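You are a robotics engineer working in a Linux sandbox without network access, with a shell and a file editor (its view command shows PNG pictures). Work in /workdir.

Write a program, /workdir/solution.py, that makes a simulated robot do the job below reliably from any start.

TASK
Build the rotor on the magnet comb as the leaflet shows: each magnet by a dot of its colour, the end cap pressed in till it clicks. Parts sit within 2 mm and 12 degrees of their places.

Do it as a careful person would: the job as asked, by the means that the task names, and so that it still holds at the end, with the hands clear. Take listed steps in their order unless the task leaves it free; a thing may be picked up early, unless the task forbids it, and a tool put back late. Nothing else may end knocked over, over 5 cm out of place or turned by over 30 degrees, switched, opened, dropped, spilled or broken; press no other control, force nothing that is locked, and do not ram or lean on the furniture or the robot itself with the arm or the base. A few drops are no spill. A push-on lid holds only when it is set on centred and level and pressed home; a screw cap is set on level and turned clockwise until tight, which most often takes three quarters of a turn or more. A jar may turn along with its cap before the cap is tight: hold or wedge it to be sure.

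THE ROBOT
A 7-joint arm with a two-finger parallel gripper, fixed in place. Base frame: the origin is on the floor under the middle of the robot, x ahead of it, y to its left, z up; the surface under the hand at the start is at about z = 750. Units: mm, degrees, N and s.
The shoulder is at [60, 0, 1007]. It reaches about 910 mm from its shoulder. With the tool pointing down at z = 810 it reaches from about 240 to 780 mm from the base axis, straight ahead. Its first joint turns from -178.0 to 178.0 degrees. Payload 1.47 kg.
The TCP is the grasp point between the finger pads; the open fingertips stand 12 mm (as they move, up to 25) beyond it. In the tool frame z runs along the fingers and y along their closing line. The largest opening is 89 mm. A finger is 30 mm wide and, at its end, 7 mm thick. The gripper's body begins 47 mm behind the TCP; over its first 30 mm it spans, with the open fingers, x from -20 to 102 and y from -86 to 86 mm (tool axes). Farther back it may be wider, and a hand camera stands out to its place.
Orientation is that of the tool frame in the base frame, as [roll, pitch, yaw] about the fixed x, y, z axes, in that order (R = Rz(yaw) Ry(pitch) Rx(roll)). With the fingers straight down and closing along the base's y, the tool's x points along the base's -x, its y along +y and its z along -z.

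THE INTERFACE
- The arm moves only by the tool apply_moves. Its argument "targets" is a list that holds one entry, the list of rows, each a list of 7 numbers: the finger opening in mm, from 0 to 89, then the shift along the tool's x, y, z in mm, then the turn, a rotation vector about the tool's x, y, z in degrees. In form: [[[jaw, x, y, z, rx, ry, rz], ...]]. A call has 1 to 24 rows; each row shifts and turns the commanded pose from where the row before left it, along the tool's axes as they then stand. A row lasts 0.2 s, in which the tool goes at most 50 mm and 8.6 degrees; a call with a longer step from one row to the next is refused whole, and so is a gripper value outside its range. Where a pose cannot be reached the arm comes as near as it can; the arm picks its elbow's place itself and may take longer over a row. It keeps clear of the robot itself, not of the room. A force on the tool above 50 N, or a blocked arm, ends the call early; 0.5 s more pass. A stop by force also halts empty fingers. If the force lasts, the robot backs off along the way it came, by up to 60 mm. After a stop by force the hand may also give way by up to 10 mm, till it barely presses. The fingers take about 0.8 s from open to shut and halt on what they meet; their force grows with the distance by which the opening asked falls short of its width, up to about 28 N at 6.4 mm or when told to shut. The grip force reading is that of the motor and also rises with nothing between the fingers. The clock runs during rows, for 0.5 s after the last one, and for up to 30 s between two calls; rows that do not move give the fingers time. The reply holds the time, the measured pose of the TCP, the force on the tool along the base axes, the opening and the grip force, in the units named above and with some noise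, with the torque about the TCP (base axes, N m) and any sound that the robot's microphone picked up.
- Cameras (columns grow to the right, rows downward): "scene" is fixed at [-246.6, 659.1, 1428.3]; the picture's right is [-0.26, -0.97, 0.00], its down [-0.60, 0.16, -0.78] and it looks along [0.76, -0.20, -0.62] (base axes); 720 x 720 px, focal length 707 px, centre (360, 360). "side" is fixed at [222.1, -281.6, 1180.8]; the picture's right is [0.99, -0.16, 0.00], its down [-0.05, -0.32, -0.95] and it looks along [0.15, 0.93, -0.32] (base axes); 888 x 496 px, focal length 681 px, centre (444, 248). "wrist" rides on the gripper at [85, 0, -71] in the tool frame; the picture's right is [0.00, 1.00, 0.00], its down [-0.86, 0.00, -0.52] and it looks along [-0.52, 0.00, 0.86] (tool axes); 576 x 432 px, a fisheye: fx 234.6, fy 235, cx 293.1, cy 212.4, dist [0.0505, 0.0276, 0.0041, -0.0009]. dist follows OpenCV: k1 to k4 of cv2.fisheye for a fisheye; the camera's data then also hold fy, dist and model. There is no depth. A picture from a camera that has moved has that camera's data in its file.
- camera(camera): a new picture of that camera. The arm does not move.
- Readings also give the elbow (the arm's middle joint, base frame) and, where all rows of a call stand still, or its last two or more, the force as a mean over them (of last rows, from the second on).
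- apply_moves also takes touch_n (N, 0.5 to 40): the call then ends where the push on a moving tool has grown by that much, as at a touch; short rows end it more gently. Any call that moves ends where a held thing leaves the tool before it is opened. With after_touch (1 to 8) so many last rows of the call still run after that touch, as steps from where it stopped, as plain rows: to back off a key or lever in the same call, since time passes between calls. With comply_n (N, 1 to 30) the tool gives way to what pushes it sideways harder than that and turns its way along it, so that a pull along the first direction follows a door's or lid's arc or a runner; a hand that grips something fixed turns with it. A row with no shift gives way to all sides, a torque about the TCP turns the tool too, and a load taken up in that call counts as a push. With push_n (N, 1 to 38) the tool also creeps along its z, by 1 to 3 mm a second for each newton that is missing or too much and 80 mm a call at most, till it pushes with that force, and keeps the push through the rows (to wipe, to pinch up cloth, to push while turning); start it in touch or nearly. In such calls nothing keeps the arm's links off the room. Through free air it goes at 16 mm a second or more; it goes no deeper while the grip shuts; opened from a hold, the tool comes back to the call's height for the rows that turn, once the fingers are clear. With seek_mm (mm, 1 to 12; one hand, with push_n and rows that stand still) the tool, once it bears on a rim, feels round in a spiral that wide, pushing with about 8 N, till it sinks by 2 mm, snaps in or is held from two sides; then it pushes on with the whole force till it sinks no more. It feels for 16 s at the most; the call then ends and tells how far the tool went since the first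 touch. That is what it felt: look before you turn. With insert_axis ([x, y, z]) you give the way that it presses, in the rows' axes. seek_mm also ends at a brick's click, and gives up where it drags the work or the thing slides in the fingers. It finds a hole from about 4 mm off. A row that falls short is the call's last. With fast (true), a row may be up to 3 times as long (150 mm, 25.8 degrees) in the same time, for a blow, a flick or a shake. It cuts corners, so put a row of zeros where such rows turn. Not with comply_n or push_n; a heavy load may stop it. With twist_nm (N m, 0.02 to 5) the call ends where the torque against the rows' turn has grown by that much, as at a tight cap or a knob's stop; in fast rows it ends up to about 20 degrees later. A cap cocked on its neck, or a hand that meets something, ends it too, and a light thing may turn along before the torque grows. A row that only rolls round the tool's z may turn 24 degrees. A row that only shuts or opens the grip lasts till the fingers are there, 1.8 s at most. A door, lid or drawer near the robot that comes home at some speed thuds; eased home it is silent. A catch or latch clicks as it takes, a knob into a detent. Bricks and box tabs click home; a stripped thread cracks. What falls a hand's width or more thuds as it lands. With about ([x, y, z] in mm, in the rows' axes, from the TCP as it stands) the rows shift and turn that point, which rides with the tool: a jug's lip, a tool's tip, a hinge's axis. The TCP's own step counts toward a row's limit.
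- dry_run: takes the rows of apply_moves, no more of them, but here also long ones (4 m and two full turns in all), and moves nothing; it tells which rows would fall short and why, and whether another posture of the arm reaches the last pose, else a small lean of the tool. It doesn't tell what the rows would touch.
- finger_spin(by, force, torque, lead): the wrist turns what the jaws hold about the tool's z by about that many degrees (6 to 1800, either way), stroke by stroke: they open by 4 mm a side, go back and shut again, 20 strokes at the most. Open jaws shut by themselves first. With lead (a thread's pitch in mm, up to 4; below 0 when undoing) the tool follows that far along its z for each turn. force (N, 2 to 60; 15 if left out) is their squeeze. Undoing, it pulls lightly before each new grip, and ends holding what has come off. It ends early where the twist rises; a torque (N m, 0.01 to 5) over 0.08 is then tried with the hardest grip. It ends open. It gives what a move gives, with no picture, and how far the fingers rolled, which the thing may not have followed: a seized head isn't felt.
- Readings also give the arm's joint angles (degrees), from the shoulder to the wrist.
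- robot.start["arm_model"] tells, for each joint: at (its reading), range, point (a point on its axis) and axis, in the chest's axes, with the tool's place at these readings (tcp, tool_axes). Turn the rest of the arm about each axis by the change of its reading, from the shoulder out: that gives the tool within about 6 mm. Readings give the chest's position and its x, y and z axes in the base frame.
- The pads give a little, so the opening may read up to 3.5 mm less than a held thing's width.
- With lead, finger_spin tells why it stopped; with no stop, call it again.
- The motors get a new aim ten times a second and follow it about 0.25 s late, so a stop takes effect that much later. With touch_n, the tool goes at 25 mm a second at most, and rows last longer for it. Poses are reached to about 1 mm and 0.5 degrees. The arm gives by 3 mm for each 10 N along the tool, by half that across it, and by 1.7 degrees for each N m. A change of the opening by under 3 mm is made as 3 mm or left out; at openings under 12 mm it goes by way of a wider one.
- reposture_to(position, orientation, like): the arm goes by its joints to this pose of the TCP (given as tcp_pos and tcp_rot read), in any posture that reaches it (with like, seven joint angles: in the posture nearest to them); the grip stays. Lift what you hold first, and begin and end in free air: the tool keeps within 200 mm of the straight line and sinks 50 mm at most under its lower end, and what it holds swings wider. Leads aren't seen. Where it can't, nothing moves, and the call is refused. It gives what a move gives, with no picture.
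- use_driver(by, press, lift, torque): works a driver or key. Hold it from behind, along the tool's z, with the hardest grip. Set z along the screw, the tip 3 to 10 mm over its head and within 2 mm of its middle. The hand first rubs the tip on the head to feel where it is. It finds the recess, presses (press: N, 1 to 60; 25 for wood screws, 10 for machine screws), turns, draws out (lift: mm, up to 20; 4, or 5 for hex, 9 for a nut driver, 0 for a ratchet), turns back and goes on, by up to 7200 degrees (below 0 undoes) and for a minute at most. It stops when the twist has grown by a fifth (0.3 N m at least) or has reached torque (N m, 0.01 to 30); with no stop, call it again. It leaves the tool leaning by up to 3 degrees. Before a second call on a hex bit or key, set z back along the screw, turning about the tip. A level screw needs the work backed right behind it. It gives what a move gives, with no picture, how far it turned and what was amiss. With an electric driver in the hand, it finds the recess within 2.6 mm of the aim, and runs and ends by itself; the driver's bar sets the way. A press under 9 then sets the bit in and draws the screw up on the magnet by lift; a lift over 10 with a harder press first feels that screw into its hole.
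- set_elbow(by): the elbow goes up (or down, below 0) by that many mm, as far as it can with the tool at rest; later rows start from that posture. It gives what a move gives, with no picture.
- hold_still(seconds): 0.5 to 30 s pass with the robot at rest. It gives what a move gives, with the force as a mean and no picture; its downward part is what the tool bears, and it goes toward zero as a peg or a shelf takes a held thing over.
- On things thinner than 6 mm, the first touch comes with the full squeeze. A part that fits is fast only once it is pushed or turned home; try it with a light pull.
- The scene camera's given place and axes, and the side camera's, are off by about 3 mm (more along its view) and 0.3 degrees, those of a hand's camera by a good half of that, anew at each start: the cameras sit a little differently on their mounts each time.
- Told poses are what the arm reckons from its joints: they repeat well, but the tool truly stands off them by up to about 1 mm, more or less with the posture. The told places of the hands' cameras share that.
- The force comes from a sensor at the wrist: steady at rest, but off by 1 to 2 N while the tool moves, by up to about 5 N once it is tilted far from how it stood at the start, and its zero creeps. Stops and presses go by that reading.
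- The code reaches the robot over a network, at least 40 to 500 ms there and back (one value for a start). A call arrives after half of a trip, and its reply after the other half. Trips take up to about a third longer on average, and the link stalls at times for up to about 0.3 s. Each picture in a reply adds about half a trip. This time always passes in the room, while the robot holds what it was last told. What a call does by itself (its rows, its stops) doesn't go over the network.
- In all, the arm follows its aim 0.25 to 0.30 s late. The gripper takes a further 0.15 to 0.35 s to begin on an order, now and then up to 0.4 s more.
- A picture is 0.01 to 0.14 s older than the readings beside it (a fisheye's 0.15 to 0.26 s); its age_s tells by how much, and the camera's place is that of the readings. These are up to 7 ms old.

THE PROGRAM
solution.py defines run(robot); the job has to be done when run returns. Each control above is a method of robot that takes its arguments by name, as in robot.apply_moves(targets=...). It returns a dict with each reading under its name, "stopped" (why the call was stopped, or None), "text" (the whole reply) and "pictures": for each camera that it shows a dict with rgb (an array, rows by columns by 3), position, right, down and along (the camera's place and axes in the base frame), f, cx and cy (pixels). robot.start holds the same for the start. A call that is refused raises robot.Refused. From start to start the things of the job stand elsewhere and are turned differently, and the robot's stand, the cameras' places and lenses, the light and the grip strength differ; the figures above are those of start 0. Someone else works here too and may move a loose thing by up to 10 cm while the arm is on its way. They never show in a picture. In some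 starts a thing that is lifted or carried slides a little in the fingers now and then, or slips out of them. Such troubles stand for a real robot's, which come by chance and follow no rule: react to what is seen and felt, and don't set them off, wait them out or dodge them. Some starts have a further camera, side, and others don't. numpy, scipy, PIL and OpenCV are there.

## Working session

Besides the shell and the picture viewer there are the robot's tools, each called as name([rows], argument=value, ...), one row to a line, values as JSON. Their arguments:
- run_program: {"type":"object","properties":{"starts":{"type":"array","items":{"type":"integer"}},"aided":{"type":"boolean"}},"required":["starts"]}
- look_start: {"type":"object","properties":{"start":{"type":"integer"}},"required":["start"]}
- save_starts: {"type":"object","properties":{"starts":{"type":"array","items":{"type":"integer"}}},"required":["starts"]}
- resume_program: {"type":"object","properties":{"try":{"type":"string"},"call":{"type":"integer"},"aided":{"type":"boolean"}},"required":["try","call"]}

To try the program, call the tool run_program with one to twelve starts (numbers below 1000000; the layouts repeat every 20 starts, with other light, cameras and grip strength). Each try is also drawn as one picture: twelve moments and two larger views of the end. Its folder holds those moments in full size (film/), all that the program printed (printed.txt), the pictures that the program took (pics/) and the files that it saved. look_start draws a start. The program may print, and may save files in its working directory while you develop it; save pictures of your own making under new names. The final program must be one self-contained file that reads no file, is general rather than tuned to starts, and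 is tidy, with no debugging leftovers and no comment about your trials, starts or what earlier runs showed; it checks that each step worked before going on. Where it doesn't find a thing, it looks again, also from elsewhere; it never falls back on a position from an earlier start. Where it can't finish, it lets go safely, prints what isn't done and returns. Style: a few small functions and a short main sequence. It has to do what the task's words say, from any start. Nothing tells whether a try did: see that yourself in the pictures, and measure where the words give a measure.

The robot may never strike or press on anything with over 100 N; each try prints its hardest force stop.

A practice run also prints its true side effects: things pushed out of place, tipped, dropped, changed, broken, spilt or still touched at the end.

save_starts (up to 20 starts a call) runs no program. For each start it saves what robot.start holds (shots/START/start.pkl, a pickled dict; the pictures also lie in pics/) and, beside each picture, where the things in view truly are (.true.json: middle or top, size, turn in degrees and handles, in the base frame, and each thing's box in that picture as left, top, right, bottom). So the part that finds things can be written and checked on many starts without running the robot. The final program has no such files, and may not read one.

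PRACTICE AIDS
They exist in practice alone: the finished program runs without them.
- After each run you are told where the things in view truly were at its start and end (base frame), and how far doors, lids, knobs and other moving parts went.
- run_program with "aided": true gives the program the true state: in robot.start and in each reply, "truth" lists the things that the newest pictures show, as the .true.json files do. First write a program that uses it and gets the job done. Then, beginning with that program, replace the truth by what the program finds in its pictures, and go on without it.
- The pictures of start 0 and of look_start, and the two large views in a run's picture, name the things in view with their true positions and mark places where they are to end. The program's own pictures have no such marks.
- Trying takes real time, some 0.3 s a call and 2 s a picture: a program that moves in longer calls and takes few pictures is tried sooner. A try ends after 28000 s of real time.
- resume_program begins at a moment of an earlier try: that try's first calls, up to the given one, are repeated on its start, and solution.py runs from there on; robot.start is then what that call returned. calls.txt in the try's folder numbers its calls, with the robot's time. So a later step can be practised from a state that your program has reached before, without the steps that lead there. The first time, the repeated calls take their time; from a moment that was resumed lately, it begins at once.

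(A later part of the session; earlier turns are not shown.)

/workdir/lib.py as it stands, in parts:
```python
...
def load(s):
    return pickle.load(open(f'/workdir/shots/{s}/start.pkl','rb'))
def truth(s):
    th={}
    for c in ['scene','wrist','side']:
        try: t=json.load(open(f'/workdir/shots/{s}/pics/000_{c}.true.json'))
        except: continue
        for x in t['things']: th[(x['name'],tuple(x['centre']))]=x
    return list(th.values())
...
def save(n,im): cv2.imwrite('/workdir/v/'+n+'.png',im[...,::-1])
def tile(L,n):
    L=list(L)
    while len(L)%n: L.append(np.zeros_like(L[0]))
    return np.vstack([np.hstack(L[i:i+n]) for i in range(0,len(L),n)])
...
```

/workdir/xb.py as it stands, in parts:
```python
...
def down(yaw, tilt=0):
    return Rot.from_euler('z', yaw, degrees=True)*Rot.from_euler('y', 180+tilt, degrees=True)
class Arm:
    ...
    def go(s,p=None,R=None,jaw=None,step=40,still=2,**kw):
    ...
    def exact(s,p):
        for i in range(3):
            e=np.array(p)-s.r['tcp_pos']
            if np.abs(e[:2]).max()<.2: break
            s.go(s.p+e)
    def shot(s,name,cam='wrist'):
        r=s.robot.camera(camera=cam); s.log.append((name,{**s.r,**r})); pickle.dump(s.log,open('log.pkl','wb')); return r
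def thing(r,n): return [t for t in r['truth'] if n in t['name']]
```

```bash
cd /workdir; grep '^go' runs/004_start3/printed.txt | cut -c1-190; sed -n 3,6p runs/004_start3/printed.txt; python3 -c "
from lib import *
L=pickle.load(open('runs/004_start3/log.pkl','rb'));D=dict(L)
for n,r in L:
    print(n,[(t['centre'],t['tilt']) for t in r['truth'] if 'ring' in t['name']][:1],end='; ')
C=[]
for n in ['ringheld','ringabove','ringon','ringdone','mag','magpre','magheld','magup','magabove','magin','magdone','magdone2']:
    im=D[n]['pictures']['wrist']['rgb'][160:320,213:373];im=cv2.resize((255*(im/255.)**.7).astype(np.uint8),(440,440),interpolation=cv2.INTER_CUBIC);cv2.putText(im,n,(5,20),0,.7,(255,255,0),2);C.append(im)
save('a',tile(C,4))
"
```

```text
go [ 352.8  410.3 1000. ] e [ 0.1 -0.4  0.5] [0.1 0.2 0.1] None 2.9 J3,7 [-13.6, -81.9] o 88.8 0.0 F [0.33, 0.02, -0.01] []
go [352.8 410.3 850. ] e [ 0.3 -0.5  0.3] [0.3 0.3 0.1] None 4.9 J3,7 [-16.0, -85.3] o 0.0 19.8 F [0.16, 0.17, -0.53] []
go [352.8 410.3 815. ] e [ 0.3 -0.2 15.4] [0.2 0.2 0.1] stopped in row 12: the force on the tool changed by as much as was asked; the commanded pose now lies on the row's line, as far along 
go [352.8 410.3 850. ] e [-0.2 -0.1 -0.2] [ 0.1 -0.1  0.1] None 9.5 J3,7 [-15.4, -84.5] o 0.0 20.2 F [-0.1, -0.09, 0.19] []
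go [352.8 410.3 850. ] e [-0.2 -0.1 -0.3] [ 0.1 -0.1  0.1] None 11.7 J3,7 [-15.4, -84.5] o 58.4 0.2 F [-0.03, -0.06, -0.04] []
go [352.8 410.3 850. ] e [-0.2 -0.1 -0.3] [ 0.1 -0.1  0.1] None 13.7 J3,7 [-15.4, -84.5] o 30.4 0.0 F [-0.04, -0.04, -0.09] []
go [352.8 410.3 815. ] e [-0.4  0.6 16. ] [ 0.1 -0.1  0.1] stopped in row 12: the force on the tool changed by as much as was asked; the commanded pose now lies on the row's line, as far alo
go [352.8 410.3 850. ] e [-0.1  0.1 -0.5] [ 0.1 -0.1  0.1] None 18.3 J3,7 [-14.8, -84.4] o 30.4 0.0 F [0.02, 0.02, 0.14] []
go [352.8 410.3 870. ] e [ 0.2 -0.5 -0.4] [ 0.1 -0.1  0.1] None 20.2 J3,7 [-14.8, -83.8] o 88.8 0.1 F [-0.09, 0.09, -0.01] []
go [493. 342. 870.] e [ 0.1 -0.1 -0.2] [-0.   0.3  0.1] None 23.0 J3,7 [-11.6, -145.6] o 88.8 0.0 F [0.25, -0.18, -0.1] []
go [493. 342. 830.] e [ 0.2 -0.4 -0.3] [ 0.   0.3 -0. ] None 24.8 J3,7 [-13.0, -147.0] o 88.8 0.0 F [0.0, 0.26, -0.63] []
go [493. 342. 830.] e [ 0.2 -0.4 -0.1] [ 0.   0.3 -0. ] None 26.5 J3,7 [-13.0, -147.0] o 88.8 0.1 F [-0.02, 0.01, 0.02] []
go [493. 342. 790.] e [-0.4 -0.3  0.1] [ 0.1  0.1 -0. ] None 28.2 J3,7 [-11.6, -147.6] o 88.8 0.1 F [0.2, 0.16, -0.54] []
go [493. 342. 790.] e [-0.5 -0.2  0.1] [ 0.1  0.1 -0. ] None 30.8 J3,7 [-11.6, -147.6] o 57.6 26.7 F [-0.13, 0.02, -0.01] []
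go [493. 342. 860.] e [ 0.1 -0.4 -0.2] [ 0.1  0.1 -0. ] None 32.8 J3,7 [-11.8, -145.8] o 57.6 26.8 F [-0.27, -0.1, -0.9] []
go [352.8 410.3 860. ] e [-0.1 -0.1 -0.2] [ 0.1  0.1 -0. ] None 35.1 J3,7 [-8.5, -127.7] o 57.6 27.0 F [-0.5, 0.04, -1.11] []
go [352.8 410.3 848. ] e [ 0.2 -0.4 -0.3] [ 0.1  0.1 -0. ] None 36.5 J3,7 [-8.3, -127.9] o 57.6 27.3 F [0.08, 0.12, -1.26] []
go [352.6 410.7 848.3] e [0.6 0.5 0.1] [ 0.1  0.1 -0. ] None 37.8 J3,7 [-8.2, -127.9] o 57.6 26.3 F [0.03, -0.15, -1.03] []
go [352.2 409.8 847.9] e [ 0.7  0.1 -0.4] [ 0.1  0.1 -0. ] None 39.3 J3,7 [-8.2, -127.9] o 57.6 26.7 F [0.08, -0.17, -1.15] []
go [352.1 410.2 848.4] e [ 0.8 -0.4  0.1] [ 0.2  0.1 -0. ] None 40.7 J3,7 [-8.2, -127.9] o 57.6 26.9 F [0.04, -0.15, -1.14] []
go [352.8 410.3 805. ] e [ 0.5  0.2 20.6] [ 0.1  0.1 -0. ] stopped in row 13: the force on the tool changed by as much as was asked; the commanded pose now lies on the row's line, as far alo
go [353.3 410.5 825.6] e [-1.3  0.1  0.4] [ 0.1  0.1 -0. ] None 46.9 J3,7 [-7.5, -128.0] o 75.2 0.0 F [0.2, 0.08, -0.35] []
go [352.8 410.3 860. ] e [-0.1 -0.7  0.5] [ 0.2  0.1 -0. ] None 48.2 J3,7 [-7.4, -127.4] o 75.2 0.0 F [-0.3, -0.31, 0.28] []
go [352.8 410.3 860. ] e [-1.  -0.7  0.7] [0.1 0.  0.1] None 51.0 J3,7 [-10.8, -83.2] o 20.0 0.0 F [-0.2, -0.07, -0.15] []
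go [184. 422. 860.] e [-1.4 -0.5  0.3] [ 0.1 -0.2  0.1] None 55.1 J3,7 [-6.4, 28.7] o 20.0 0.0 F [-0.27, 0.16, -0.13] []
go [184. 422. 825.] e [-0.9 -0.4  0.8] [-0.   0.1  0.1] None 58.7 J3,7 [-14.7, 116.2] o 20.0 0.0 F [-0.06, -0.06, -0.01] []
go [184.9 422.4 824.2] e [-0.6 -0.7  0.9] [-0.   0.1  0.2] None 60.1 J3,7 [-14.7, 116.0] o 20.0 0.1 F [0.0, -0.09, -0.03] []
go [184.6 422.7 824.1] e [-0.6 -0.1  0.8] [-0.   0.1  0.2] None 61.5 J3,7 [-14.7, 116.0] o 20.0 0.0 F [-0.01, -0.01, -0.02] []
go [184.6 422.1 824.2] e [-0.5 -0.7  0.5] [-0.   0.1  0.2] None 62.9 J3,7 [-14.7, 116.0] o 20.0 0.0 F [0.09, -0.06, -0.03] []
go [184. 422. 803.] e [-0.9 -0.4 -0.1] [-0.1  0.1  0.1] None 64.6 J3,7 [-14.0, 115.2] o 20.0 0.0 F [0.12, 0.04, -0.17] []
go [184. 422. 803.] e [-0.8 -0.3  0.1] [-0.   0.1  0.1] None 67.1 J3,7 [-14.0, 115.2] o 4.0 25.1 F [0.07, -0.05, 0.01] []
go [184. 422. 865.] e [-1.  -0.7  0.5] [-0.   0.1  0.1] None 70.0 J3,7 [-13.9, 117.8] o 4.0 24.9 F [-0.03, -0.08, -0.23] []
go [339.8 430.8 865. ] e [-1.23 -0.35  1.1 ] [ 0.   0.1 -0.1] None 73.7 J3,7 [-16.4, 20.7] o 4.0 24.7 F [0.07, -0.09, -0.35] []
go [339.8 430.8 858. ] e [-1.03 -0.35  1.2 ] [ 0.   0.1 -0.2] None 75.1 J3,7 [-16.2, 20.6] o 4.0 24.8 F [0.08, -0.07, -0.23] []
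go [340.9 431.2 856.8] e [-0.66 -0.3   0.5 ] [ 0.   0.1 -0.2] None 76.5 J3,7 [-16.2, 20.4] o 4.0 25.2 F [0.13, 0.07, -0.11] []
go [340.5 431.1 857.5] e [-0.69 -0.55  0.8 ] [ 0.   0.1 -0.2] None 77.8 J3,7 [-16.2, 20.4] o 4.0 24.9 F [0.14, 0.1, -0.11] []
go [340.5 431.4 857.2] e [-0.72 -0.8   1.  ] [ 0.   0.1 -0.2] None 79.2 J3,7 [-16.2, 20.4] o 4.0 24.9 F [0.13, 0.1, -0.09] []
go [339.8 430.8 834. ] e [-0.23 -0.05  9.1 ] [ 0.   0.1 -0.2] stopped in row 12: the force on the tool changed by as much as was asked; the commanded pose now lies on the row's line, as far 
go [339.6 430.8 843.1] e [-0.7 -0.2  0.4] [ 0.   0.1 -0.2] None 85.7 J3,7 [-15.7, 20.2] o 12.0 0.0 F [0.51, 0.08, -0.1] []
go [339.8 430.8 865. ] e [-0.73  0.05  0.3 ] [ 0.   0.1 -0.2] None 87.1 J3,7 [-15.8, 20.9] o 12.0 0.1 F [0.1, -0.02, 0.2] []
go [352.8 410.3 865. ] e [-0.5 -0.4  0.2] [-0.1  0.1 -0.2] None 89.4 J3,7 [-16.5, 18.5] o 88.3 0.0 F [0.3, -0.09, -0.15] []
go [352.8 410.3 815. ] e [ 0.3 -0.2 15.4] [0.2 0.2 0.1] stopped in row 12: the force on the tool changed by as much as was asked; the commanded pose now lies on the row's line, as far along as the tool got 8.1 J3,7 [-15.2, -85.8] o 0.0 20.2 F [0.0, -0.2, 0.8] []
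time_s: 8.1
tcp_pos: [353.1, 410.1, 830.4]
tcp_rot: [180.0, -0.3, 135.1]
ring [([493.0, 342.0, 769.0], 0)]; ring [([493.0, 342.0, 769.0], 0)]; ring [([493.0, 342.0, 769.0], 0)]; ring [([493.0, 342.0, 769.0], 0)]; ringpre [([493.0, 342.0, 769.0], 0)]; ringheld [([493.0, 341.0, 769.0], 0)]; ringup [([493.0, 341.0, 839.0], 0)]; ringabove [([353.0, 410.0, 827.0], 0)]; ringon [([353.0, 410.0, 805.0], 1)]; ringdone [([354.0, 410.0, 793.0], 0)]; ringdone2 [([354.0, 410.0, 793.0], 0)]; mag [([354.0, 410.0, 793.0], 0)]; magpre [([354.0, 410.0, 793.0], 0)]; magheld [([354.0, 410.0, 793.0], 0)]; magup [([354.0, 410.0, 793.0], 0)]; magabove [([353.0, 410.0, 793.0], 0)]; magin [([353.0, 410.0, 793.0], 0)]; s [([353.0, 410.0, 793.0], 0)]; magdone [([353.0, 410.0, 793.0], 0)]; magdone2 [([353.0, 410.0, 793.0], 0)]; 
```

View /workdir/v/a.png

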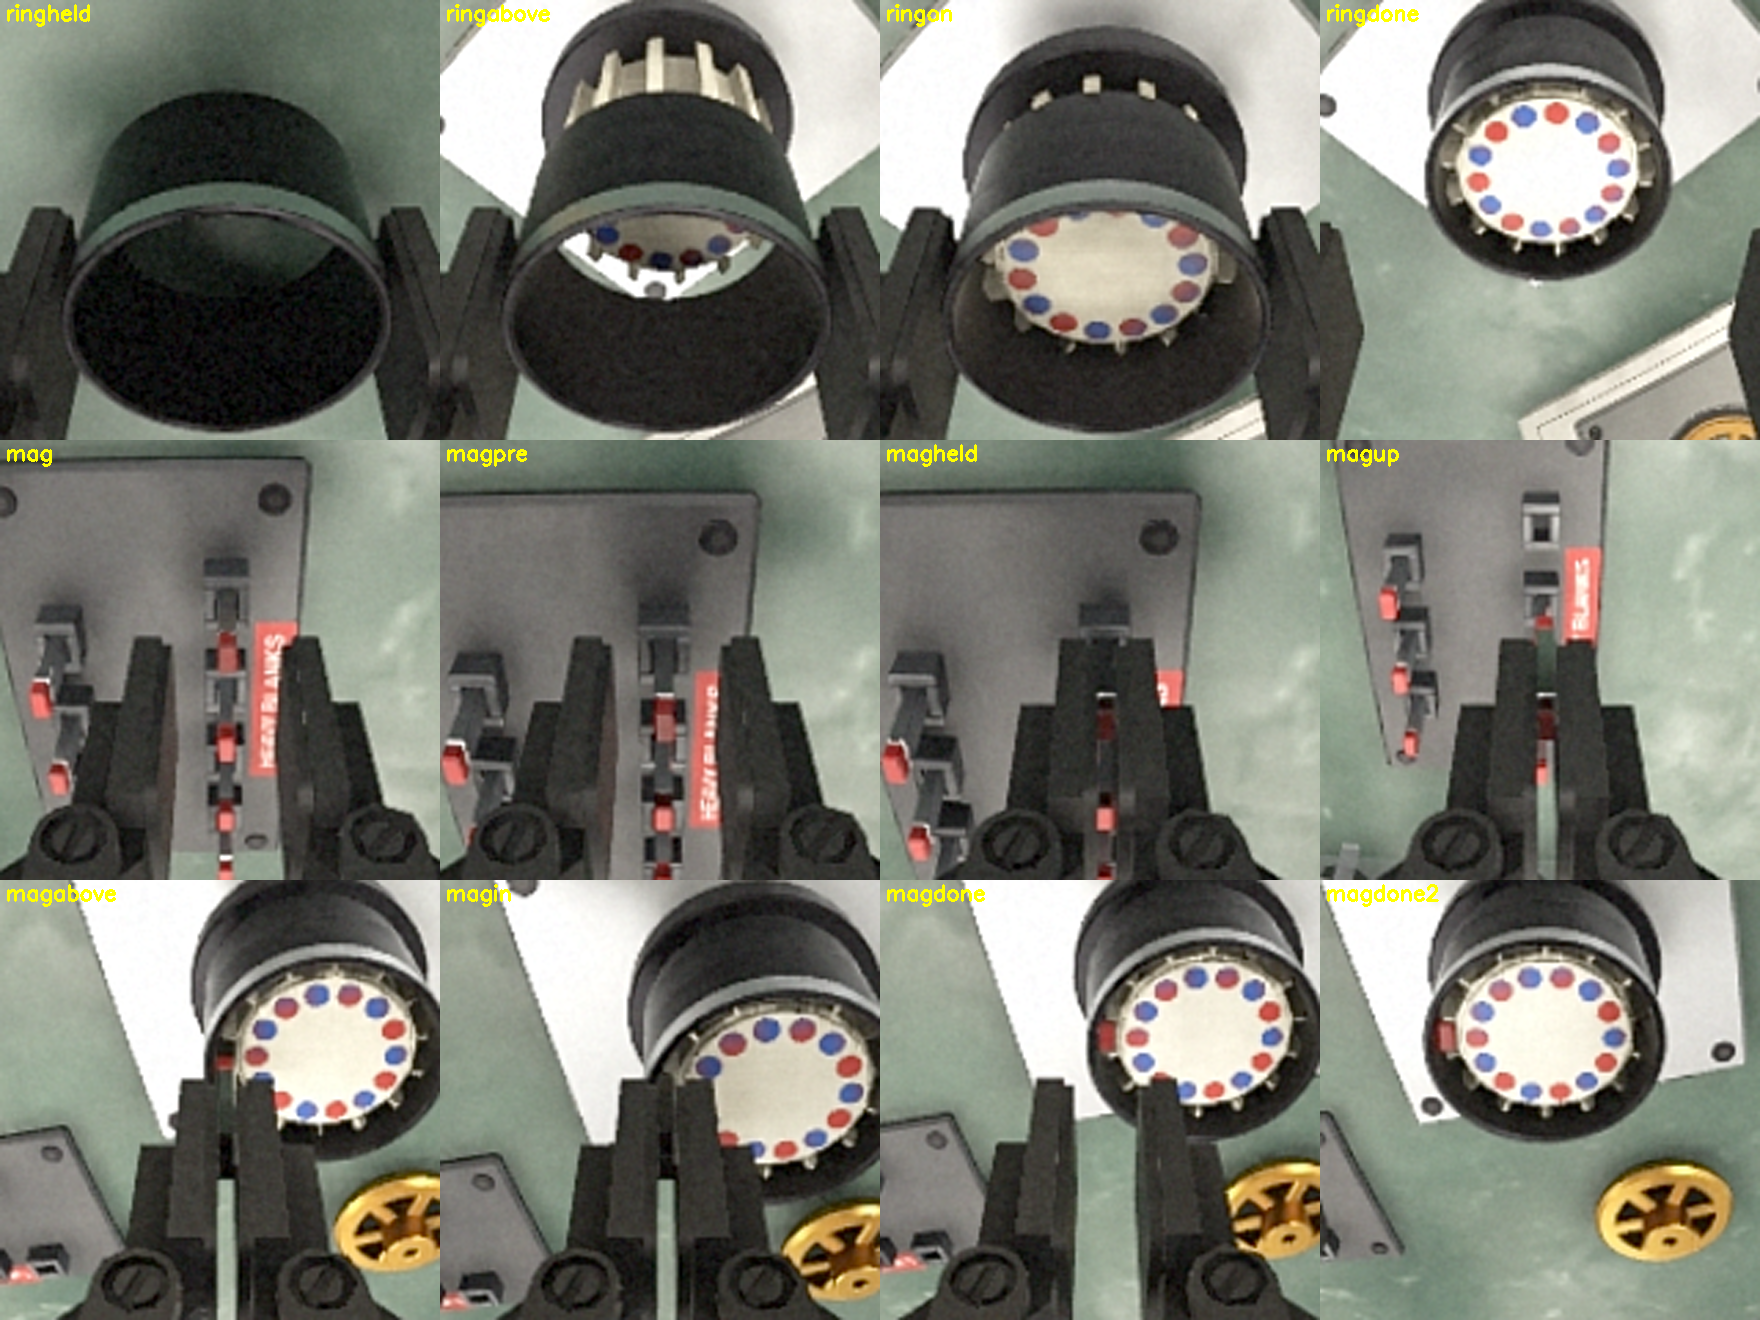

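```bash
cd /workdir; tail -3 runs/004_start3/calls.txt | cut -c1-200; cat xb.py - > solution.py <<'E'
def run(robot):
    a=Arm(robot)
    c=np.array([352.8,410.3])
    k=[280,305]
    a.go([*k,870],down(-45),jaw=50); a.shot('cap0')
    a.go([*k,820]); a.shot('cap1')
    a.go(jaw=24,still=3)
    a.go([*k,800]);r=a.go([*k,775],step=2,touch_n=2); z=r['tcp_pos'][2]; print(z)
    a.go([*k,z+1]);a.go(jaw=0,still=3); a.shot('capheld')
    a.go([*k,870]);a.shot('capup')
    a.go([*c,870],down(-45-3));a.go([*c,z+1+62+5]);a.exact([*c,z+1+62+5]);print(thing(a.shot('capabove'),'cap'))
    r=a.go([*c,z+50],step=1,touch_n=3);print(thing(a.shot('captouch'),'cap'))
    for f in [8,15,25,36]:
        r=a.robot.apply_moves(targets=[[[0,0,0,0,0,0,0]]*10],push_n=f);print(r['text']);a.r=r;print(thing(a.shot('cap%d'%f),'cap'))
    a.p=np.array(r['tcp_pos']);a.go(jaw=40,still=3);a.go([*c,870]);print(thing(a.shot('capdone'),'cap'))
E
```

```text
59 87.4 s camera
60 89.4 s apply_moves
61 89.6 s camera
```

resume_program(try="runs/004_start3", call=60, aided=true)

```text
start 3: the program ran to its end; ended at 136 s after 31 calls; force stops 0; side effects: none; picture: runs/005_start3/film.png
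truly, at the start (base frame, mm): steel rotor ring middle [493.0, 342.0, 769.0], turned 25.0 degrees; red magnet blank middle [124.0, 481.0, 772.0], turned -45.0 degrees; red magnet blank middle [144.0, 461.0, 772.0], turned -45.0 degrees; red magnet blank middle [164.0, 441.0, 772.0], turned -45.0 degrees; red magnet blank middle [184.0, 422.0, 772.0], turned -45.0 degrees; red magnet blank middle [165.0, 502.0, 772.0], turned -45.0 degrees; red magnet blank middle [185.0, 482.0, 772.0], turned -45.0 degrees; red magnet blank middle [205.0, 463.0, 772.0], turned -45.0 degrees; blue magnet blank middle [365.0, 241.0, 772.0], turned -45.0 degrees; blue magnet blank middle [385.0, 221.0, 772.0], turned -45.0 degrees; blue magnet blank middle [404.0, 201.0, 772.0], turned -45.0 degrees; blue magnet blank middle [424.0, 181.0, 772.0], turned -45.0 degrees; blue magnet blank middle [406.0, 262.0, 772.0], turned -45.0 degrees; blue magnet blank middle [426.0, 242.0, 772.0], turned -45.0 degrees; blue magnet blank middle [445.0, 222.0, 772.0], turned -45.0 degrees; spoked end cap middle [280.0, 305.0, 761.0], turned -162.0 degrees
truly, at the end (base frame, mm): steel rotor ring middle [353.0, 410.0, 793.0], turned 25.0 degrees; red magnet blank middle [124.0, 481.0, 772.0], turned -45.0 degrees; red magnet blank middle [144.0, 461.0, 772.0], turned -45.0 degrees; red magnet blank middle [164.0, 441.0, 772.0], turned -45.0 degrees; red magnet blank middle [340.0, 431.0, 790.0], turned 31.0 degrees; red magnet blank middle [165.0, 502.0, 772.0], turned -45.0 degrees; red magnet blank middle [185.0, 482.0, 772.0], turned -45.0 degrees; red magnet blank middle [205.0, 463.0, 772.0], turned -45.0 degrees; blue magnet blank middle [365.0, 241.0, 772.0], turned -45.0 degrees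; blue magnet blank middle [385.0, 221.0, 772.0], turned -45.0 degrees; blue magnet blank middle [404.0, 201.0, 772.0], turned -45.0 degrees; blue magnet blank middle [424.0, 181.0, 772.0], turned -45.0 degrees; blue magnet blank middle [406.0, 262.0, 772.0], turned -45.0 degrees; blue magnet blank middle [426.0, 242.0, 772.0], turned -45.0 degrees; blue magnet blank middle [445.0, 222.0, 772.0], turned -45.0 degrees; spoked end cap middle [353.0, 410.0, 818.0], turned -165.0 degrees
, -0.3, 1006.9]
chest axes: [[1.0, 0.0, 0.0001], [0.0, 1.0, 0.0002], [-0.0001, -0.0002, 1.0]]
[{'name': 'spoked end cap', 'centre': [353.0, 411.0, 819.0], 'size': [58.0, 58.0, 23.0], 'yaw': -165.0, 'tilt': 0, 'foot_top_z': [808.0, 831.0]}]
time_s: 124.7
tcp_pos: [353.9, 410.6, 844.8]
tcp_rot: [179.6, 0.0, 132.1]
wrist_force: [-2.6, -6.5, 14.4]
mean force: [-2.37, -6.15, 14.06]
wrist_torque: [-0.12, 0.14, 0.01]
opening: 20.0
gripper_force: 27.2
joint angles: [62.3, 15.6, -8.3, 119.0, 3.0, 45.3, -79.8]
elbow: [126.9, 111.0, 1275.1]
joints allow a turn about the tool's z of: [280.0, -100.0]
chest position: [-0.1, -0.4, 1006.9]
chest axes: [[1.0, 0.0, 0.0002], [0.0, 1.0, 0.0003], [-0.0002, -0.0003, 1.0]]
[{'name': 'spoked end cap', 'centre': [353.0, 411.0, 819.0], 'size': [58.0, 58.0, 23.0], 'yaw': -165.0, 'tilt': 0, 'foot_top_z': [808.0, 831.0]}]
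time_s: 127.8
tcp_pos: [353.7, 410.5, 843.8]
tcp_rot: [179.7, 0.0, 132.1]
wrist_force: [-5.3, -10.2, 24.1]
mean force: [-5.24, -10.11, 23.54]
wrist_torque: [-0.33, 0.23, 0.0]
opening: 20.0
gripper_force: 26.8
joint angles: [62.3, 15.8, -8.1, 118.9, 3.0, 45.2, -79.8]
elbow: [126.8, 112.0, 1274.9]
joints allow a turn about the tool's z of: [280.0, -100.0]
chest position: [-0.3, -0.6, 1006.9]
chest axes: [[1.0, 0.0, 0.0004], [0.0, 1.0, 0.0006], [-0.0004, -0.0006, 1.0]]
[{'name': 'spoked end cap', 'centre': [353.0, 411.0, 819.0], 'size': [58.0, 58.0, 23.0], 'yaw': -166.0, 'tilt': 0, 'foot_top_z': [807.0, 831.0]}]
time_s: 131.0
tcp_pos: [353.8, 410.3, 843.0]
tcp_rot: [179.8, 0.0, 132.1]
wrist_force: [-8.5, -15.1, 35.5]
mean force: [-8.25, -14.63, 34.44]
wrist_torque: [-0.47, 0.38, 0.01]
opening: 20.0
gripper_force: 27.1
joint angles: [62.1, 16.0, -8.0, 118.8, 3.0, 45.2, -79.9]
elbow: [127.8, 112.0, 1274.0]
joints allow a turn about the tool's z of: [280.0, -100.0]
chest position: [-0.6, -1.0, 1007.1]
chest axes: [[1.0, 0.0, 0.0006], [0.0, 1.0, 0.0008], [-0.0006, -0.0008, 1.0]]
heard: snap
[{'name': 'spoked end cap', 'centre': [353.0, 411.0, 818.0], 'size': [58.0, 58.0, 23.0], 'yaw': -165.0, 'tilt': 0, 'foot_top_z': [807.0, 830.0]}]
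go [353.8 410.3 843. ] e [-0.2 -0.1  0. ] [ 0.1 -0.2  0.2] None 134.5 J3,7 [-7.8, -79.7] o 39.7 0.2 F [0.3, -0.29, 0.21] []
go [352.8 410.3 870. ] e [ -0.8   0.6 -19.4] [ 0.1 -0.2  0.2] None 135.8 J3,7 [-7.7, -79.4] o 39.7 0.1 F [0.32, -0.07, 0.0] []
[{'name': 'spoked end cap', 'centre': [353.0, 410.0, 818.0], 'size': [58.0, 58.0, 23.0], 'yaw': -165.0, 'tilt': 0, 'foot_top_z': [807.0, 830.0]}]
```

```bash
cd /workdir; grep -E '^go|tcp_pos|mean force|heard|^[0-9]' runs/005_start3/printed.txt | sed 's/the force on the tool changed.*tool got//' | cut -c1-190;  python3 -c "
from lib import *
L=pickle.load(open('runs/005_start3/log.pkl','rb'));D=dict(L)
for n,r in L:
    print(n,[(t['centre'],t['tilt'],t['foot_top_z']) for t in r['truth'] if 'cap' in t['name']][:1],end='; ')
C=[]
for n in ['cap1','capheld','capup','capabove','captouch','cap25','cap36','capdone']:
    im=D[n]['pictures']['wrist']['rgb'][160:320,213:373];im=cv2.resize((255*(im/255.)**.7).astype(np.uint8),(400,400),interpolation=cv2.INTER_CUBIC);cv2.putText(im,n,(5,20),0,.7,(255,255,0),2);C.append(im)
save('a',tile(C,4))
"
```

```text
go [280. 305. 870.] e [-0.1 -0.1 -0.4] [ 0.4 -0.4  0.4] None 93.2 J3,7 [-11.6, -78.9] o 49.6 0.0 F [0.04, -0.08, -0.03] []
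go [280. 305. 820.] e [ 0.5 -0.2 -0.7] [ 0.1 -0.1  0.4] None 95.1 J3,7 [-11.6, -80.5] o 49.6 0.0 F [0.38, 0.16, -0.34] []
go [280. 305. 820.] e [ 0.5 -0.1 -0.4] [ 0.1 -0.1  0.4] None 97.7 J3,7 [-11.6, -80.5] o 23.7 0.1 F [0.22, 0.01, 0.01] []
go [280. 305. 800.] e [ 0.  -0.8  0.2] [ 0.1 -0.1  0.4] None 99.0 J3,7 [-11.3, -81.3] o 23.7 0.1 F [0.39, 0.0, -0.41] []
go [280. 305. 775.] e [ 0.4  0.3 11.3] [ 0.1 -0.1  0.4] stopped in row 10:  101.7 J3,7 [-11.0, -82.0] o 23.7 0.1 F [0.2, -0.1, 0.0] []
786.3
go [280.  305.  787.3] e [ 0.3 -0.5 -0.1] [ 0.1 -0.1  0.4] None 103.0 J3,7 [-11.0, -82.1] o 23.7 0.0 F [0.18, -0.01, 0.0] []
go [280.  305.  787.3] e [ 0.3 -0.4  0. ] [ 0.2 -0.2  0.4] None 105.0 J3,7 [-11.0, -82.0] o 20.0 27.1 F [0.3, 0.14, -0.01] []
go [280. 305. 870.] e [ 0.1 -0.4  0.2] [ 0.2 -0.2  0.4] None 107.2 J3,7 [-10.0, -79.3] o 20.0 26.9 F [-0.01, -0.39, 0.05] []
go [352.8 410.3 870. ] e [-1.2  0.4  0.6] [ 0.2 -0.2  0.2] None 109.6 J3,7 [-8.9, -79.3] o 20.0 26.7 F [0.4, 0.25, -0.44] []
go [352.8 410.3 854.3] e [-0.7 -0.1  0.5] [ 0.2 -0.2  0.2] None 111.0 J3,7 [-8.6, -79.6] o 20.0 27.2 F [0.28, -0.12, -0.54] []
go [353.5 410.4 853.8] e [-0.2 -0.1  0.1] [ 0.2 -0.2  0.2] None 112.5 J3,7 [-8.6, -79.7] o 20.0 26.9 F [0.21, -0.17, -0.4] []
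go [353.  410.4 854.2] e [-0.8 -0.2  0.5] [ 0.2 -0.2  0.2] None 113.8 J3,7 [-8.6, -79.6] o 20.0 26.6 F [0.05, -0.05, -0.28] []
go [353.6 410.5 853.8] e [-0.2 -0.2  0.6] [ 0.2 -0.2  0.2] None 115.3 J3,7 [-8.6, -79.7] o 20.0 27.6 F [0.16, -0.04, -0.2] []
go [352.8 410.3 836.3] e [ 0.6 -0.1 11.1] [ 0.1 -0.3  0.2] stopped in row 10:  118.4 J3,7 [-8.4, -79.8] o 20.0 26.8 F [0.2, -0.2, -0.4] []
tcp_pos: [353.8, 410.6, 844.9]
mean force: [-0.45, -3.0, 6.69]
tcp_pos: [353.9, 410.6, 844.8]
mean force: [-2.37, -6.15, 14.06]
tcp_pos: [353.7, 410.5, 843.8]
mean force: [-5.24, -10.11, 23.54]
tcp_pos: [353.8, 410.3, 843.0]
mean force: [-8.25, -14.63, 34.44]
heard: snap
go [353.8 410.3 843. ] e [-0.2 -0.1  0. ] [ 0.1 -0.2  0.2] None 134.5 J3,7 [-7.8, -79.7] o 39.7 0.2 F [0.3, -0.29, 0.21] []
go [352.8 410.3 870. ] e [ -0.8   0.6 -19.4] [ 0.1 -0.2  0.2] None 135.8 J3,7 [-7.7, -79.4] o 39.7 0.1 F [0.32, -0.07, 0.0] []
cap0 [([280.0, 305.0, 761.0], 0, [750.0, 773.0])]; cap1 [([280.0, 305.0, 761.0], 0, [750.0, 773.0])]; capheld [([280.0, 305.0, 762.0], 0, [750.0, 773.0])]; capup [([280.0, 305.0, 844.0], 0, [833.0, 856.0])]; capabove [([353.0, 411.0, 829.0], 0, [817.0, 840.0])]; captouch [([353.0, 411.0, 822.0], 0, [810.0, 833.0])]; cap8 [([353.0, 411.0, 819.0], 0, [808.0, 831.0])]; cap15 [([353.0, 411.0, 819.0], 0, [808.0, 831.0])]; cap25 [([353.0, 411.0, 819.0], 0, [807.0, 831.0])]; cap36 [([353.0, 411.0, 818.0], 0, [807.0, 830.0])]; capdone [([353.0, 410.0, 818.0], 0, [807.0, 830.0])]; 
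```

View /workdir/v/a.png

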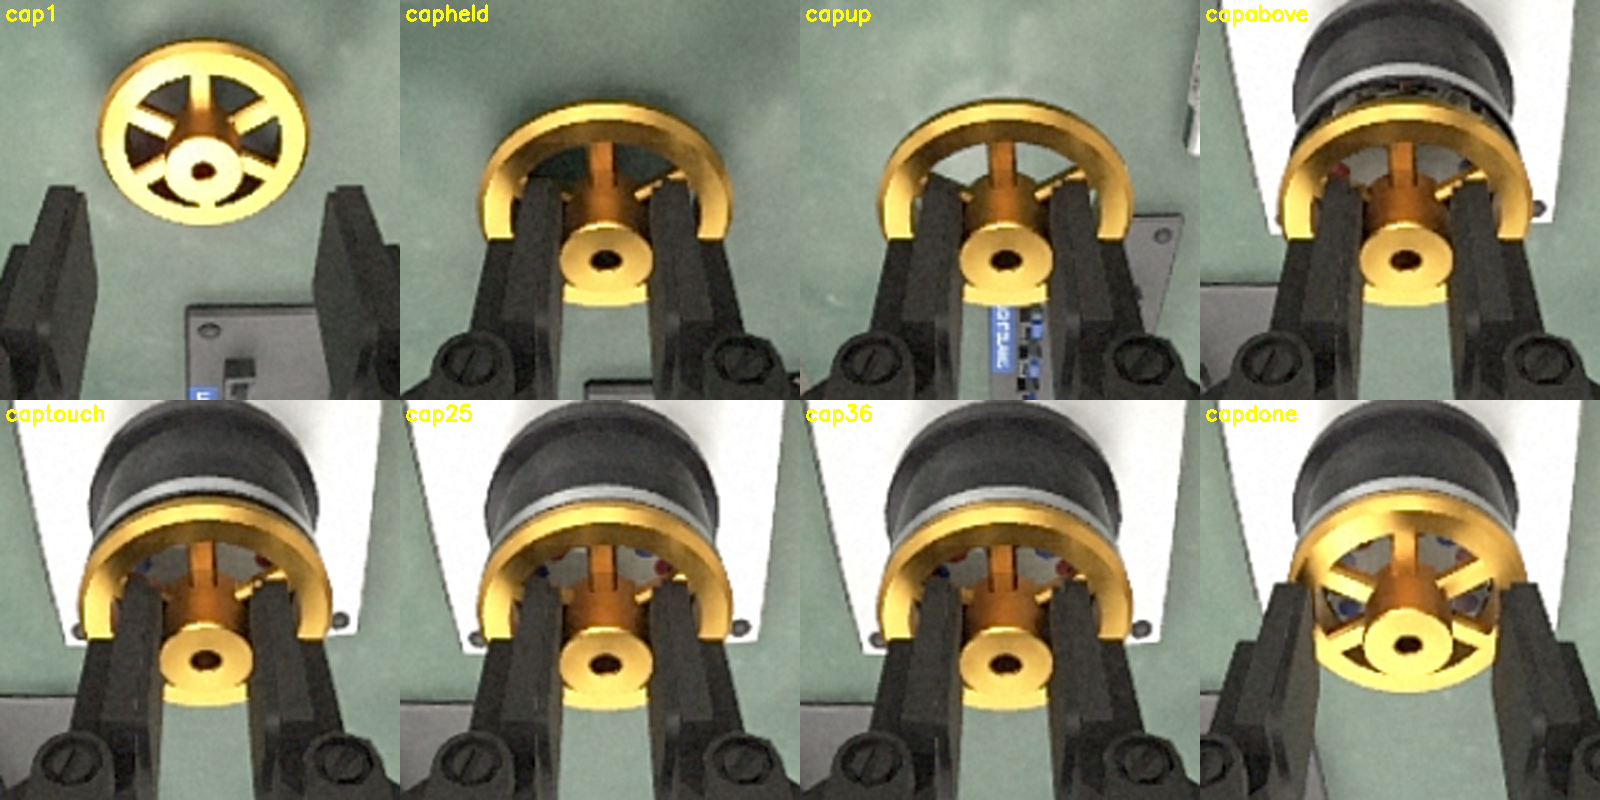

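```bash
cd /workdir; df -h . | tail -1; mkdir -p src; cat > src/a_vision.py <<'E'
"""Builds the rotor on the magnet comb: ring, red magnets, blue magnets, end cap."""
import cv2
import numpy as np
from scipy.optimize import least_squares
from scipy.spatial.transform import Rotation

# Sizes in mm; heights count from the bench top.
BENCH = 750.0
COMB_TOP, DOT_CIRCLE, SLOT_CIRCLE, SLOTS = 55.5, 16.8, 24.3, 14
RIM, BORE, RING_HEIGHT, RING_SEAT = 29.0, 27.2, 38.0, 24.0
FLANGE, HUB, CAP_HEIGHT, CAP_SEAT = 11.0, 10.0, 23.0, 57.0
MAGNET, MAGNET_TOP = np.array([8.0, 4.0, 32.0]), 38.0
SOCKETS = np.array([[u, -22.0] for u in (-42, -14, 14, 42)] + [[u, 22.0] for u in (-28, 0, 28)])
FINGERTIP, CAMERA_OUT = 25.0, 85.0
SHOULDER = np.array([60.0, 0.0])


class Unfinished(Exception):
    """A step could not be done."""


# ---------------------------------------------------------------- geometry

def heading(angle):
    angle = np.radians(angle)
    return np.stack([np.cos(angle), np.sin(angle)], -1)


def bearing(vector):
    return np.degrees(np.arctan2(vector[..., 1], vector[..., 0]))


def wrap(angle, period=360.0):
    return (angle + period / 2) % period - period / 2


def turned(points, angle):
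    return np.asarray(points) @ np.array([heading(angle), heading(angle + 90)])


def at(xy, z):
    xy = np.asarray(xy, float)
    return np.concatenate([xy, np.broadcast_to(z, xy.shape[:-1])[..., None]], -1)


def grid(half, step):
    line = np.arange(-round(half / step), round(half / step) + 1) * step
    return np.stack(np.meshgrid(line, line), -1)


def climb(score, start, steps, rounds=4, span=3):
    """Coarse-to-fine grid search; score takes an array of candidates."""
    best, steps = np.array(start, float), np.array(steps, float)
    offsets = np.stack(np.meshgrid(*[np.arange(-span, span + 1)] * len(best)), -1).reshape(-1, len(best))
    for _ in range(rounds):
        candidates = best + offsets * steps
        scores = score(candidates)
        best, steps = candidates[np.argmax(scores)], steps / 2.5
    return best, scores.max()


# ---------------------------------------------------------------- pictures

class View:
    """A picture with its camera; mount is the camera's error (shift and turn in its own axes)."""

    def __init__(self, picture, mount=np.zeros(6)):
        self.picture = picture
        self.rgb = picture["rgb"].astype(np.float32)
        self.on_hand = picture.get("model") == "fisheye"
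        axes = np.array([picture["right"], picture["down"], picture["along"]]).T
        self.position = picture["position"] + axes @ mount[:3]
        self.axes = axes @ Rotation.from_rotvec(mount[3:], degrees=True).as_matrix()

    def project(self, points):
        lens = self.picture
        x, y, z = np.moveaxis((points - self.position) @ self.axes, -1, 0)
        if self.on_hand:
            radius = np.hypot(x, y) + 1e-9
            angle = np.arctan2(radius, z)
            scale = angle * np.polyval([*lens["dist"][::-1], 1], np.minimum(angle, 1.5) ** 2) / radius
        else:
            scale = 1 / np.maximum(z, 1e-3)
        return np.stack([lens["cx"] + lens["f"] * x * scale,
                         lens["cy"] + lens.get("fy", lens["f"]) * y * scale], -1)

    def colours(self, points):
        pixels = self.project(points).astype(np.float32)
        flat = np.resize(pixels, (pixels.size // 2048 + 1, 1024, 2))
        values = cv2.remap(self.rgb, flat, None, cv2.INTER_LINEAR)
        return values.reshape(-1, 3)[:pixels.size // 2].reshape(*pixels.shape[:-1], 3)

    def shows(self, points):
        """Which points lie in the picture, and ahead of the fingers."""
        column, row = np.moveaxis(self.project(points), -1, 0)
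        rows, columns = self.rgb.shape[:2]
        inside = (column > 1) & (column < columns - 2) & (row > 1) & (row < rows - 2)
        if self.on_hand:
            across, below = column - self.picture["cx"], row - self.picture["cy"]
            inside &= (np.hypot(across, below) < 280) & (below < 30)
        return inside


def brightness(rgb):
    return rgb.mean(-1)


def tint(rgb, colour):
    """How red or how blue, whatever the brightness."""
    red, green, blue = np.moveaxis(rgb, -1, 0)
    lead = red - np.maximum(green, blue) if colour == "red" else blue - np.maximum(red, (red + green) / 2)
    return lead / (rgb.max(-1) + 40)


def correlate(image, kernel):
    return cv2.filter2D(image.astype(np.float32), -1, (kernel / np.abs(kernel).sum()).astype(np.float32))


def annulus(inner, outer, step):
    radius = np.linalg.norm(grid(outer, step), axis=-1)
    return ((radius >= inner) & (radius <= outer)).astype(float)


def peak(scores, places):
    index = np.unravel_index(np.argmax(scores), scores.shape)
    return scores[index], places[index], index


# ---------------------------------------------------------------- the comb

def dot_places(centre, first_red):
    """The dots in their order; the even ones are red."""
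    return centre + DOT_CIRCLE * heading(first_red + np.arange(SLOTS) * 360 / SLOTS)


def spot_comb(view, around, half, bench, step=1.5):
    """Finds the circle of alternating dots: score, centre and the bearing of a red dot."""
    places = around + grid(half, step)
    points = at(places, bench + COMB_TOP)
    rgb = view.colours(points)
    warmth = (rgb[..., 0] - rgb[..., 2]) / (cv2.GaussianBlur(rgb.max(-1), (0, 0), 6 / step) + 40)
    band = annulus(DOT_CIRCLE - 2, DOT_CIRCLE + 2, step)
    angle = np.radians(bearing(grid(DOT_CIRCLE + 2, step)))
    waves = [correlate(warmth, band * np.cos(n * angle)) + 1j * correlate(warmth, band * np.sin(n * angle))
             for n in (7, 5, 9)]
    score, centre, index = peak((abs(waves[0]) - abs(waves[1]) - abs(waves[2])) * view.shows(points), places)
    return score, centre, np.degrees(np.angle(waves[0][index])) / 7


def dot_pixels(view, centre, first_red, bench):
    """The pixels of the dots' middles."""
    patch = grid(3.6, 0.2)[annulus(0, 3.6, 0.2) > 0]
    dots = dot_places(centre, first_red)
    for _ in range(8):
        white = view.colours(at(dots[:, None] + patch, bench + COMB_TOP)).min(-1)
        low, high = np.percentile(white, [15, 85], axis=1, keepdims=True)
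        weight = np.clip(((high - white) / (high - low + 1) - 0.2) / 0.6, 1e-6, 1)
        dots = dots + weight @ patch / weight.sum(1, keepdims=True)
    return view.project(at(dots, bench + COMB_TOP))


# ---------------------------------------------------------------- the trays

def spot_tray(view, colour, around, bench, step=2.0):
    """Finds the pattern of seven magnet tops: score, centre and the bearing of its rows."""
    places = around + grid(320, step)
    points = at(places, bench + MAGNET_TOP)
    image = tint(view.colours(points), colour).astype(np.float32)
    blobs = cv2.GaussianBlur(image, (0, 0), 2.5 / step) - cv2.GaussianBlur(image, (0, 0), 6 / step)
    blobs = np.sqrt(np.maximum(cv2.dilate(blobs, np.ones((2, 2))), 0)) * view.shows(points)
    found = []
    for angle in range(0, 360, 3):
        shifts = np.round(turned(SOCKETS, angle) / step).astype(int)
        tops = np.array([np.roll(blobs, -shift[::-1], (0, 1)) for shift in shifts])
        found.append((*peak(tops.mean(0) + tops.min(0), places)[:2], angle))
    return max(found, key=lambda tray: tray[0])


# ---------------------------------------------------------------- ring and cap

def bench_likeness(view, rgb, around, bench):
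    """1 where a colour has the bench top's hue and about its brightness."""
    points = at(around + grid(200, 8), bench)
    samples = view.colours(points)[view.shows(points)]
    green = samples[samples[:, 1] > samples[:, 0] + 8]
    typical = np.median(green if len(green) else samples, axis=0)
    greenness = lambda c: (c[..., 1] - c[..., 0]) / (brightness(c) + 15)
    light = brightness(rgb) / brightness(typical)
    return np.clip(greenness(rgb) / greenness(typical) * 2.5, 0, 1) * np.clip((light - 0.3) / 0.25, 0, 1), light


def spot_ring(view, places, allowed, bench, step):
    """Finds a dark upright tube that stands free on the bench: score and centre."""
    middle = places.mean((0, 1))
    wall, clear, seen = [], [], allowed
    for height in (2, 16, 30, RING_HEIGHT):
        points = at(places, bench + height)
        green, light = bench_likeness(view, view.colours(points), middle, bench)
        wall.append(correlate(np.clip((0.5 - light) / 0.2, 0, 1), annulus(RIM - 3, RIM - 0.5, step)))
        clear.append(correlate(green, annulus(RIM + 4, RIM + 9, step)))
        seen = seen & (correlate(view.shows(points), annulus(0, RIM, step)) > 0.9)
    return peak(np.min(wall[:3], 0) * np.minimum(clear[0] + clear[-1], 1) * seen, places)[:2]


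def goldness(rgb):
    red, green, blue = np.moveaxis(rgb, -1, 0)
    yellow = np.minimum(red - 0.9 * green + 10, green - blue) / (red + 30)
    return np.clip(np.maximum(yellow * 8, (red - 235) / 15), 0, 1)


def spot_cap(view, places, allowed, bench, step):
    """Finds a golden wheel that lies free on the bench: score and centre."""
    points = at(places, bench + FLANGE)
    rgb = view.colours(points)
    gold, green = goldness(rgb), bench_likeness(view, rgb, places.mean((0, 1)), bench)[0]
    rim = correlate(gold, annulus(RIM - 6, RIM - 1, step)) - correlate(gold, annulus(RIM + 3, RIM + 7, step))
    free = np.minimum(correlate(green, annulus(RIM + 5, RIM + 12, step)) * 2, 1)
    seen = allowed & (correlate(view.shows(points), annulus(0, RIM, step)) > 0.9)
    return peak(rim * free * seen, places)[:2]
E
cat > t1.py <<'E'
import time
exec(open('src/a_vision.py').read())
from lib import load,truth
for s in range(20):
    st=load(s);T=truth(s);t0=time.time()
    V={k:View(p) for k,p in st['pictures'].items()}
    r=np.mean([t['centre'] for t in T if 'red' in t['name']],0)[:2];b=np.mean([t['centre'] for t in T if 'blue' in t['name']],0)[:2]
    ua=bearing(b-r);loc=lambda p:turned(np.array(p[:2])-(r+b)/2,-ua).round().astype(int)
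    out=[]
    for k,v in V.items():
        sc,c,a=spot_comb(v,np.array([300,0.]),750,750);out.append(f'{k} {sc:.2f} {loc(c)} {wrap(a-ua+90,360/7):.0f}')
        if k=='scene':C=c
    for col in ['red','blue']:
        sc,c,a=spot_tray(V['scene'],col,C,750);out.append(f'{col} {sc:.2f} {loc(c)} {wrap(a-ua):.0f}')
    P=C+grid(420,2)
    for n,f in [('ring',spot_ring),('cap',spot_cap)]:
        sc,c=f(V['scene'],P,np.linalg.norm(P-C,axis=-1)>70,750,2);t=[t['centre'] for t in T if n in t['name']][0]
        out.append(f'{n} {sc:.2f} {loc(t)} e{np.linalg.norm(c-t[:2]):.0f}')
    print(s,'|'.join(out),round(time.time()-t0,1))
E
python3 t1.py
```

```text
/dev/vda        252G  1.6G   80G   2% /
0 scene 0.12 [-5 96] 0|wrist 0.13 [ 3 87] -1|side 0.11 [  0 101] 0|red 0.99 [-175    5] -0|blue 0.77 [161   8] -0|ring 0.86 [-226  119] e6|cap 0.70 [201 131] e10 1.5
1 scene 0.17 [-5 96] -0|wrist 0.04 [-206  -40] 23|side 0.06 [-222  -47] 24|red 0.96 [-173    4] -0|blue 0.95 [168   2] -0|ring 0.81 [-169  107] e5|cap 0.55 [250 150] e2 1.5
2 scene 0.18 [-1 90] -0|wrist 0.04 [220  25] 4|side 0.06 [246   6] 0|red 0.96 [-172    1] -0|blue 0.87 [166  -1] -0|ring 0.80 [ 21 -41] e6|cap 0.36 [189  90] e5 1.5
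3 scene 0.20 [-5 91] -0|wrist 0.05 [-197   24] 0|side 0.06 [ -73 -123] 12|red 0.97 [-175    0] -0|blue 0.90 [166   2] -0|ring 0.81 [147 143] e7|cap 0.44 [ 23 -33] e6 1.5
4 scene 0.12 [ 3 97] -1|wrist 0.13 [ 2 92] -0|side 0.05 [139 -62] -6|red 0.97 [-168    8] -0|blue 0.78 [170   7] -3|ring 0.82 [129 141] e2|cap 0.60 [ 31 -62] e2 1.4
5 scene 0.18 [-7 96] 0|wrist 0.05 [-194  -17] -0|side 0.05 [-202  -48] 24|red 0.97 [-175    4] 0|blue 0.84 [166   6] 0|ring 0.88 [-22 -39] e10|cap 0.73 [146 125] e4 1.4
6 scene 0.11 [-14  97] -0|wrist 0.10 [ 1 89] 0|side 0.06 [-7 92] 0|red 0.87 [-183    8] -0|blue 0.76 [160   8] -0|ring 0.83 [ 33 -55] e428|cap 0.76 [227 130] e10 1.5
7 scene 0.16 [ 6 93] -0|wrist 0.08 [-66 -68] -12|side 0.07 [ 82 -87] -1|red 1.00 [-165    4] 0|blue 0.76 [175   2] 0|ring 0.87 [-155  121] e8|cap 0.97 [-28 -73] e4 1.4
8 scene 0.14 [ 7 93] -0|wrist 0.05 [-195  -39] 24|side 0.10 [269  53] 16|red 0.97 [-162    4] -0|blue 0.83 [175   3] -0|ring 0.79 [ 42 -65] e7|cap 0.67 [243 113] e6 1.3
9 scene 0.14 [ 3 97] -0|wrist 0.05 [-1 92] -0|side 0.13 [ -9 102] 0|red 0.96 [-169    8] -0|blue 0.82 [169   6] -0|ring 0.81 [  3 -40] e4|cap 0.36 [159 117] e4 1.5
10 scene 0.12 [-8 84] -0|wrist 0.06 [  1 -76] 22|side 0.10 [ 72 -12] -3|red 0.98 [-176   -2] -0|blue 0.76 [156  -3] -0|ring 0.85 [-199  128] e11|cap 0.62 [ -2 -22] e13 1.6
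11 scene 0.19 [-1 86] 0|wrist 0.05 [-203  -40] -25|side 0.07 [247 -47] 23|red 1.01 [-170   -2] -0|blue 0.84 [171  -3] -0|ring 0.84 [-107  140] e7|cap 0.97 [130 121] e9 1.4
12 scene 0.16 [ 4 92] 0|wrist 0.03 [-162   20] -0|side 0.07 [92 24] 21|red 0.98 [-162    3] 0|blue 0.88 [174   5] 0|ring 0.82 [-14 -80] e6|cap 0.61 [148 107] e5 1.4
13 scene 0.21 [-5 95] -0|wrist 0.06 [168 104] -22|side 0.05 [-228  -61] -25|red 0.95 [-178    5] 0|blue 0.83 [166   3] 0|ring 0.84 [  0 -49] e4|cap 0.90 [222 127] e4 1.5
14 scene 0.20 [ 4 98] -0|wrist 0.04 [ 0 85] 0|side 0.08 [281  16] 11|red 0.87 [-165    9] -0|blue 0.86 [175   9] -0|ring 0.88 [-158  105] e8|cap 0.37 [213 103] e7 1.4
15 scene 0.13 [-3 96] -0|wrist 0.14 [ 3 93] 0|side 0.06 [-124 -116] 14|red 0.93 [-172    6] -0|blue 0.86 [170   6] -0|ring 0.78 [-121  139] e2|cap 0.49 [-35 -71] e1 1.4
16 scene 0.11 [ 1 88] -1|wrist 0.09 [ 4 92] -0|side 0.07 [616  80] -16|red 0.96 [-172   -2] 0|blue 0.76 [162  -2] 0|ring 0.84 [ 41 -36] e5|cap 0.63 [170 117] e8 1.3
17 scene 0.14 [-1 97] -0|wrist 0.10 [ 0 92] 0|side 0.07 [569 100] -14|red 1.05 [-172    5] 0|blue 0.92 [164   5] 0|ring 0.94 [-180  100] e12|cap 0.35 [-27   8] e583 1.4
18 scene 0.10 [ 1 88] -0|wrist 0.10 [187  83] 17|side 0.04 [-188  328] -12|red 0.98 [-171   -2] 0|blue 0.80 [167  -2] 0|ring 0.83 [-238  -92] e7|cap 0.56 [148 124] e5 1.3
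19 scene 0.17 [-2 90] -0|wrist 0.03 [-226  -49] -9|side 0.07 [209  88] -22|red 0.95 [-172   -1] -0|blue 0.88 [167   2] -0|ring 0.84 [ 25 -77] e4|cap 0.62 [124 115] e6 1.3
```

```bash
cd /workdir; cat > t2.py <<'E'
exec(open('src/a_vision.py').read())
from lib import load,truth,save,tile
O=[]
for s in range(20):
    st=load(s);T=truth(s)
    r=np.mean([t['centre'] for t in T if 'red' in t['name']],0)[:2];b=np.mean([t['centre'] for t in T if 'blue' in t['name']],0)[:2]
    ua=bearing(b-r);c=(r+b)/2+turned([0,91],ua)
    G=np.stack(np.meshgrid(np.arange(-500,500,2.),np.arange(250,-300,-2.)),-1)
    im=View(st['pictures']['scene']).colours(at(c+turned(G,ua),750)).astype(np.uint8).copy()
    for k in range(0,500,50): im[::4,k]=255
    for k in range(25,275,50): im[k,::4]=255
    O.append(im)
save('a',tile([O[i] for i in [0,2,3,5,7,9,11,12,13,14,15,19]],3))
E
python3 t2.py
```

```text
(no output)
```

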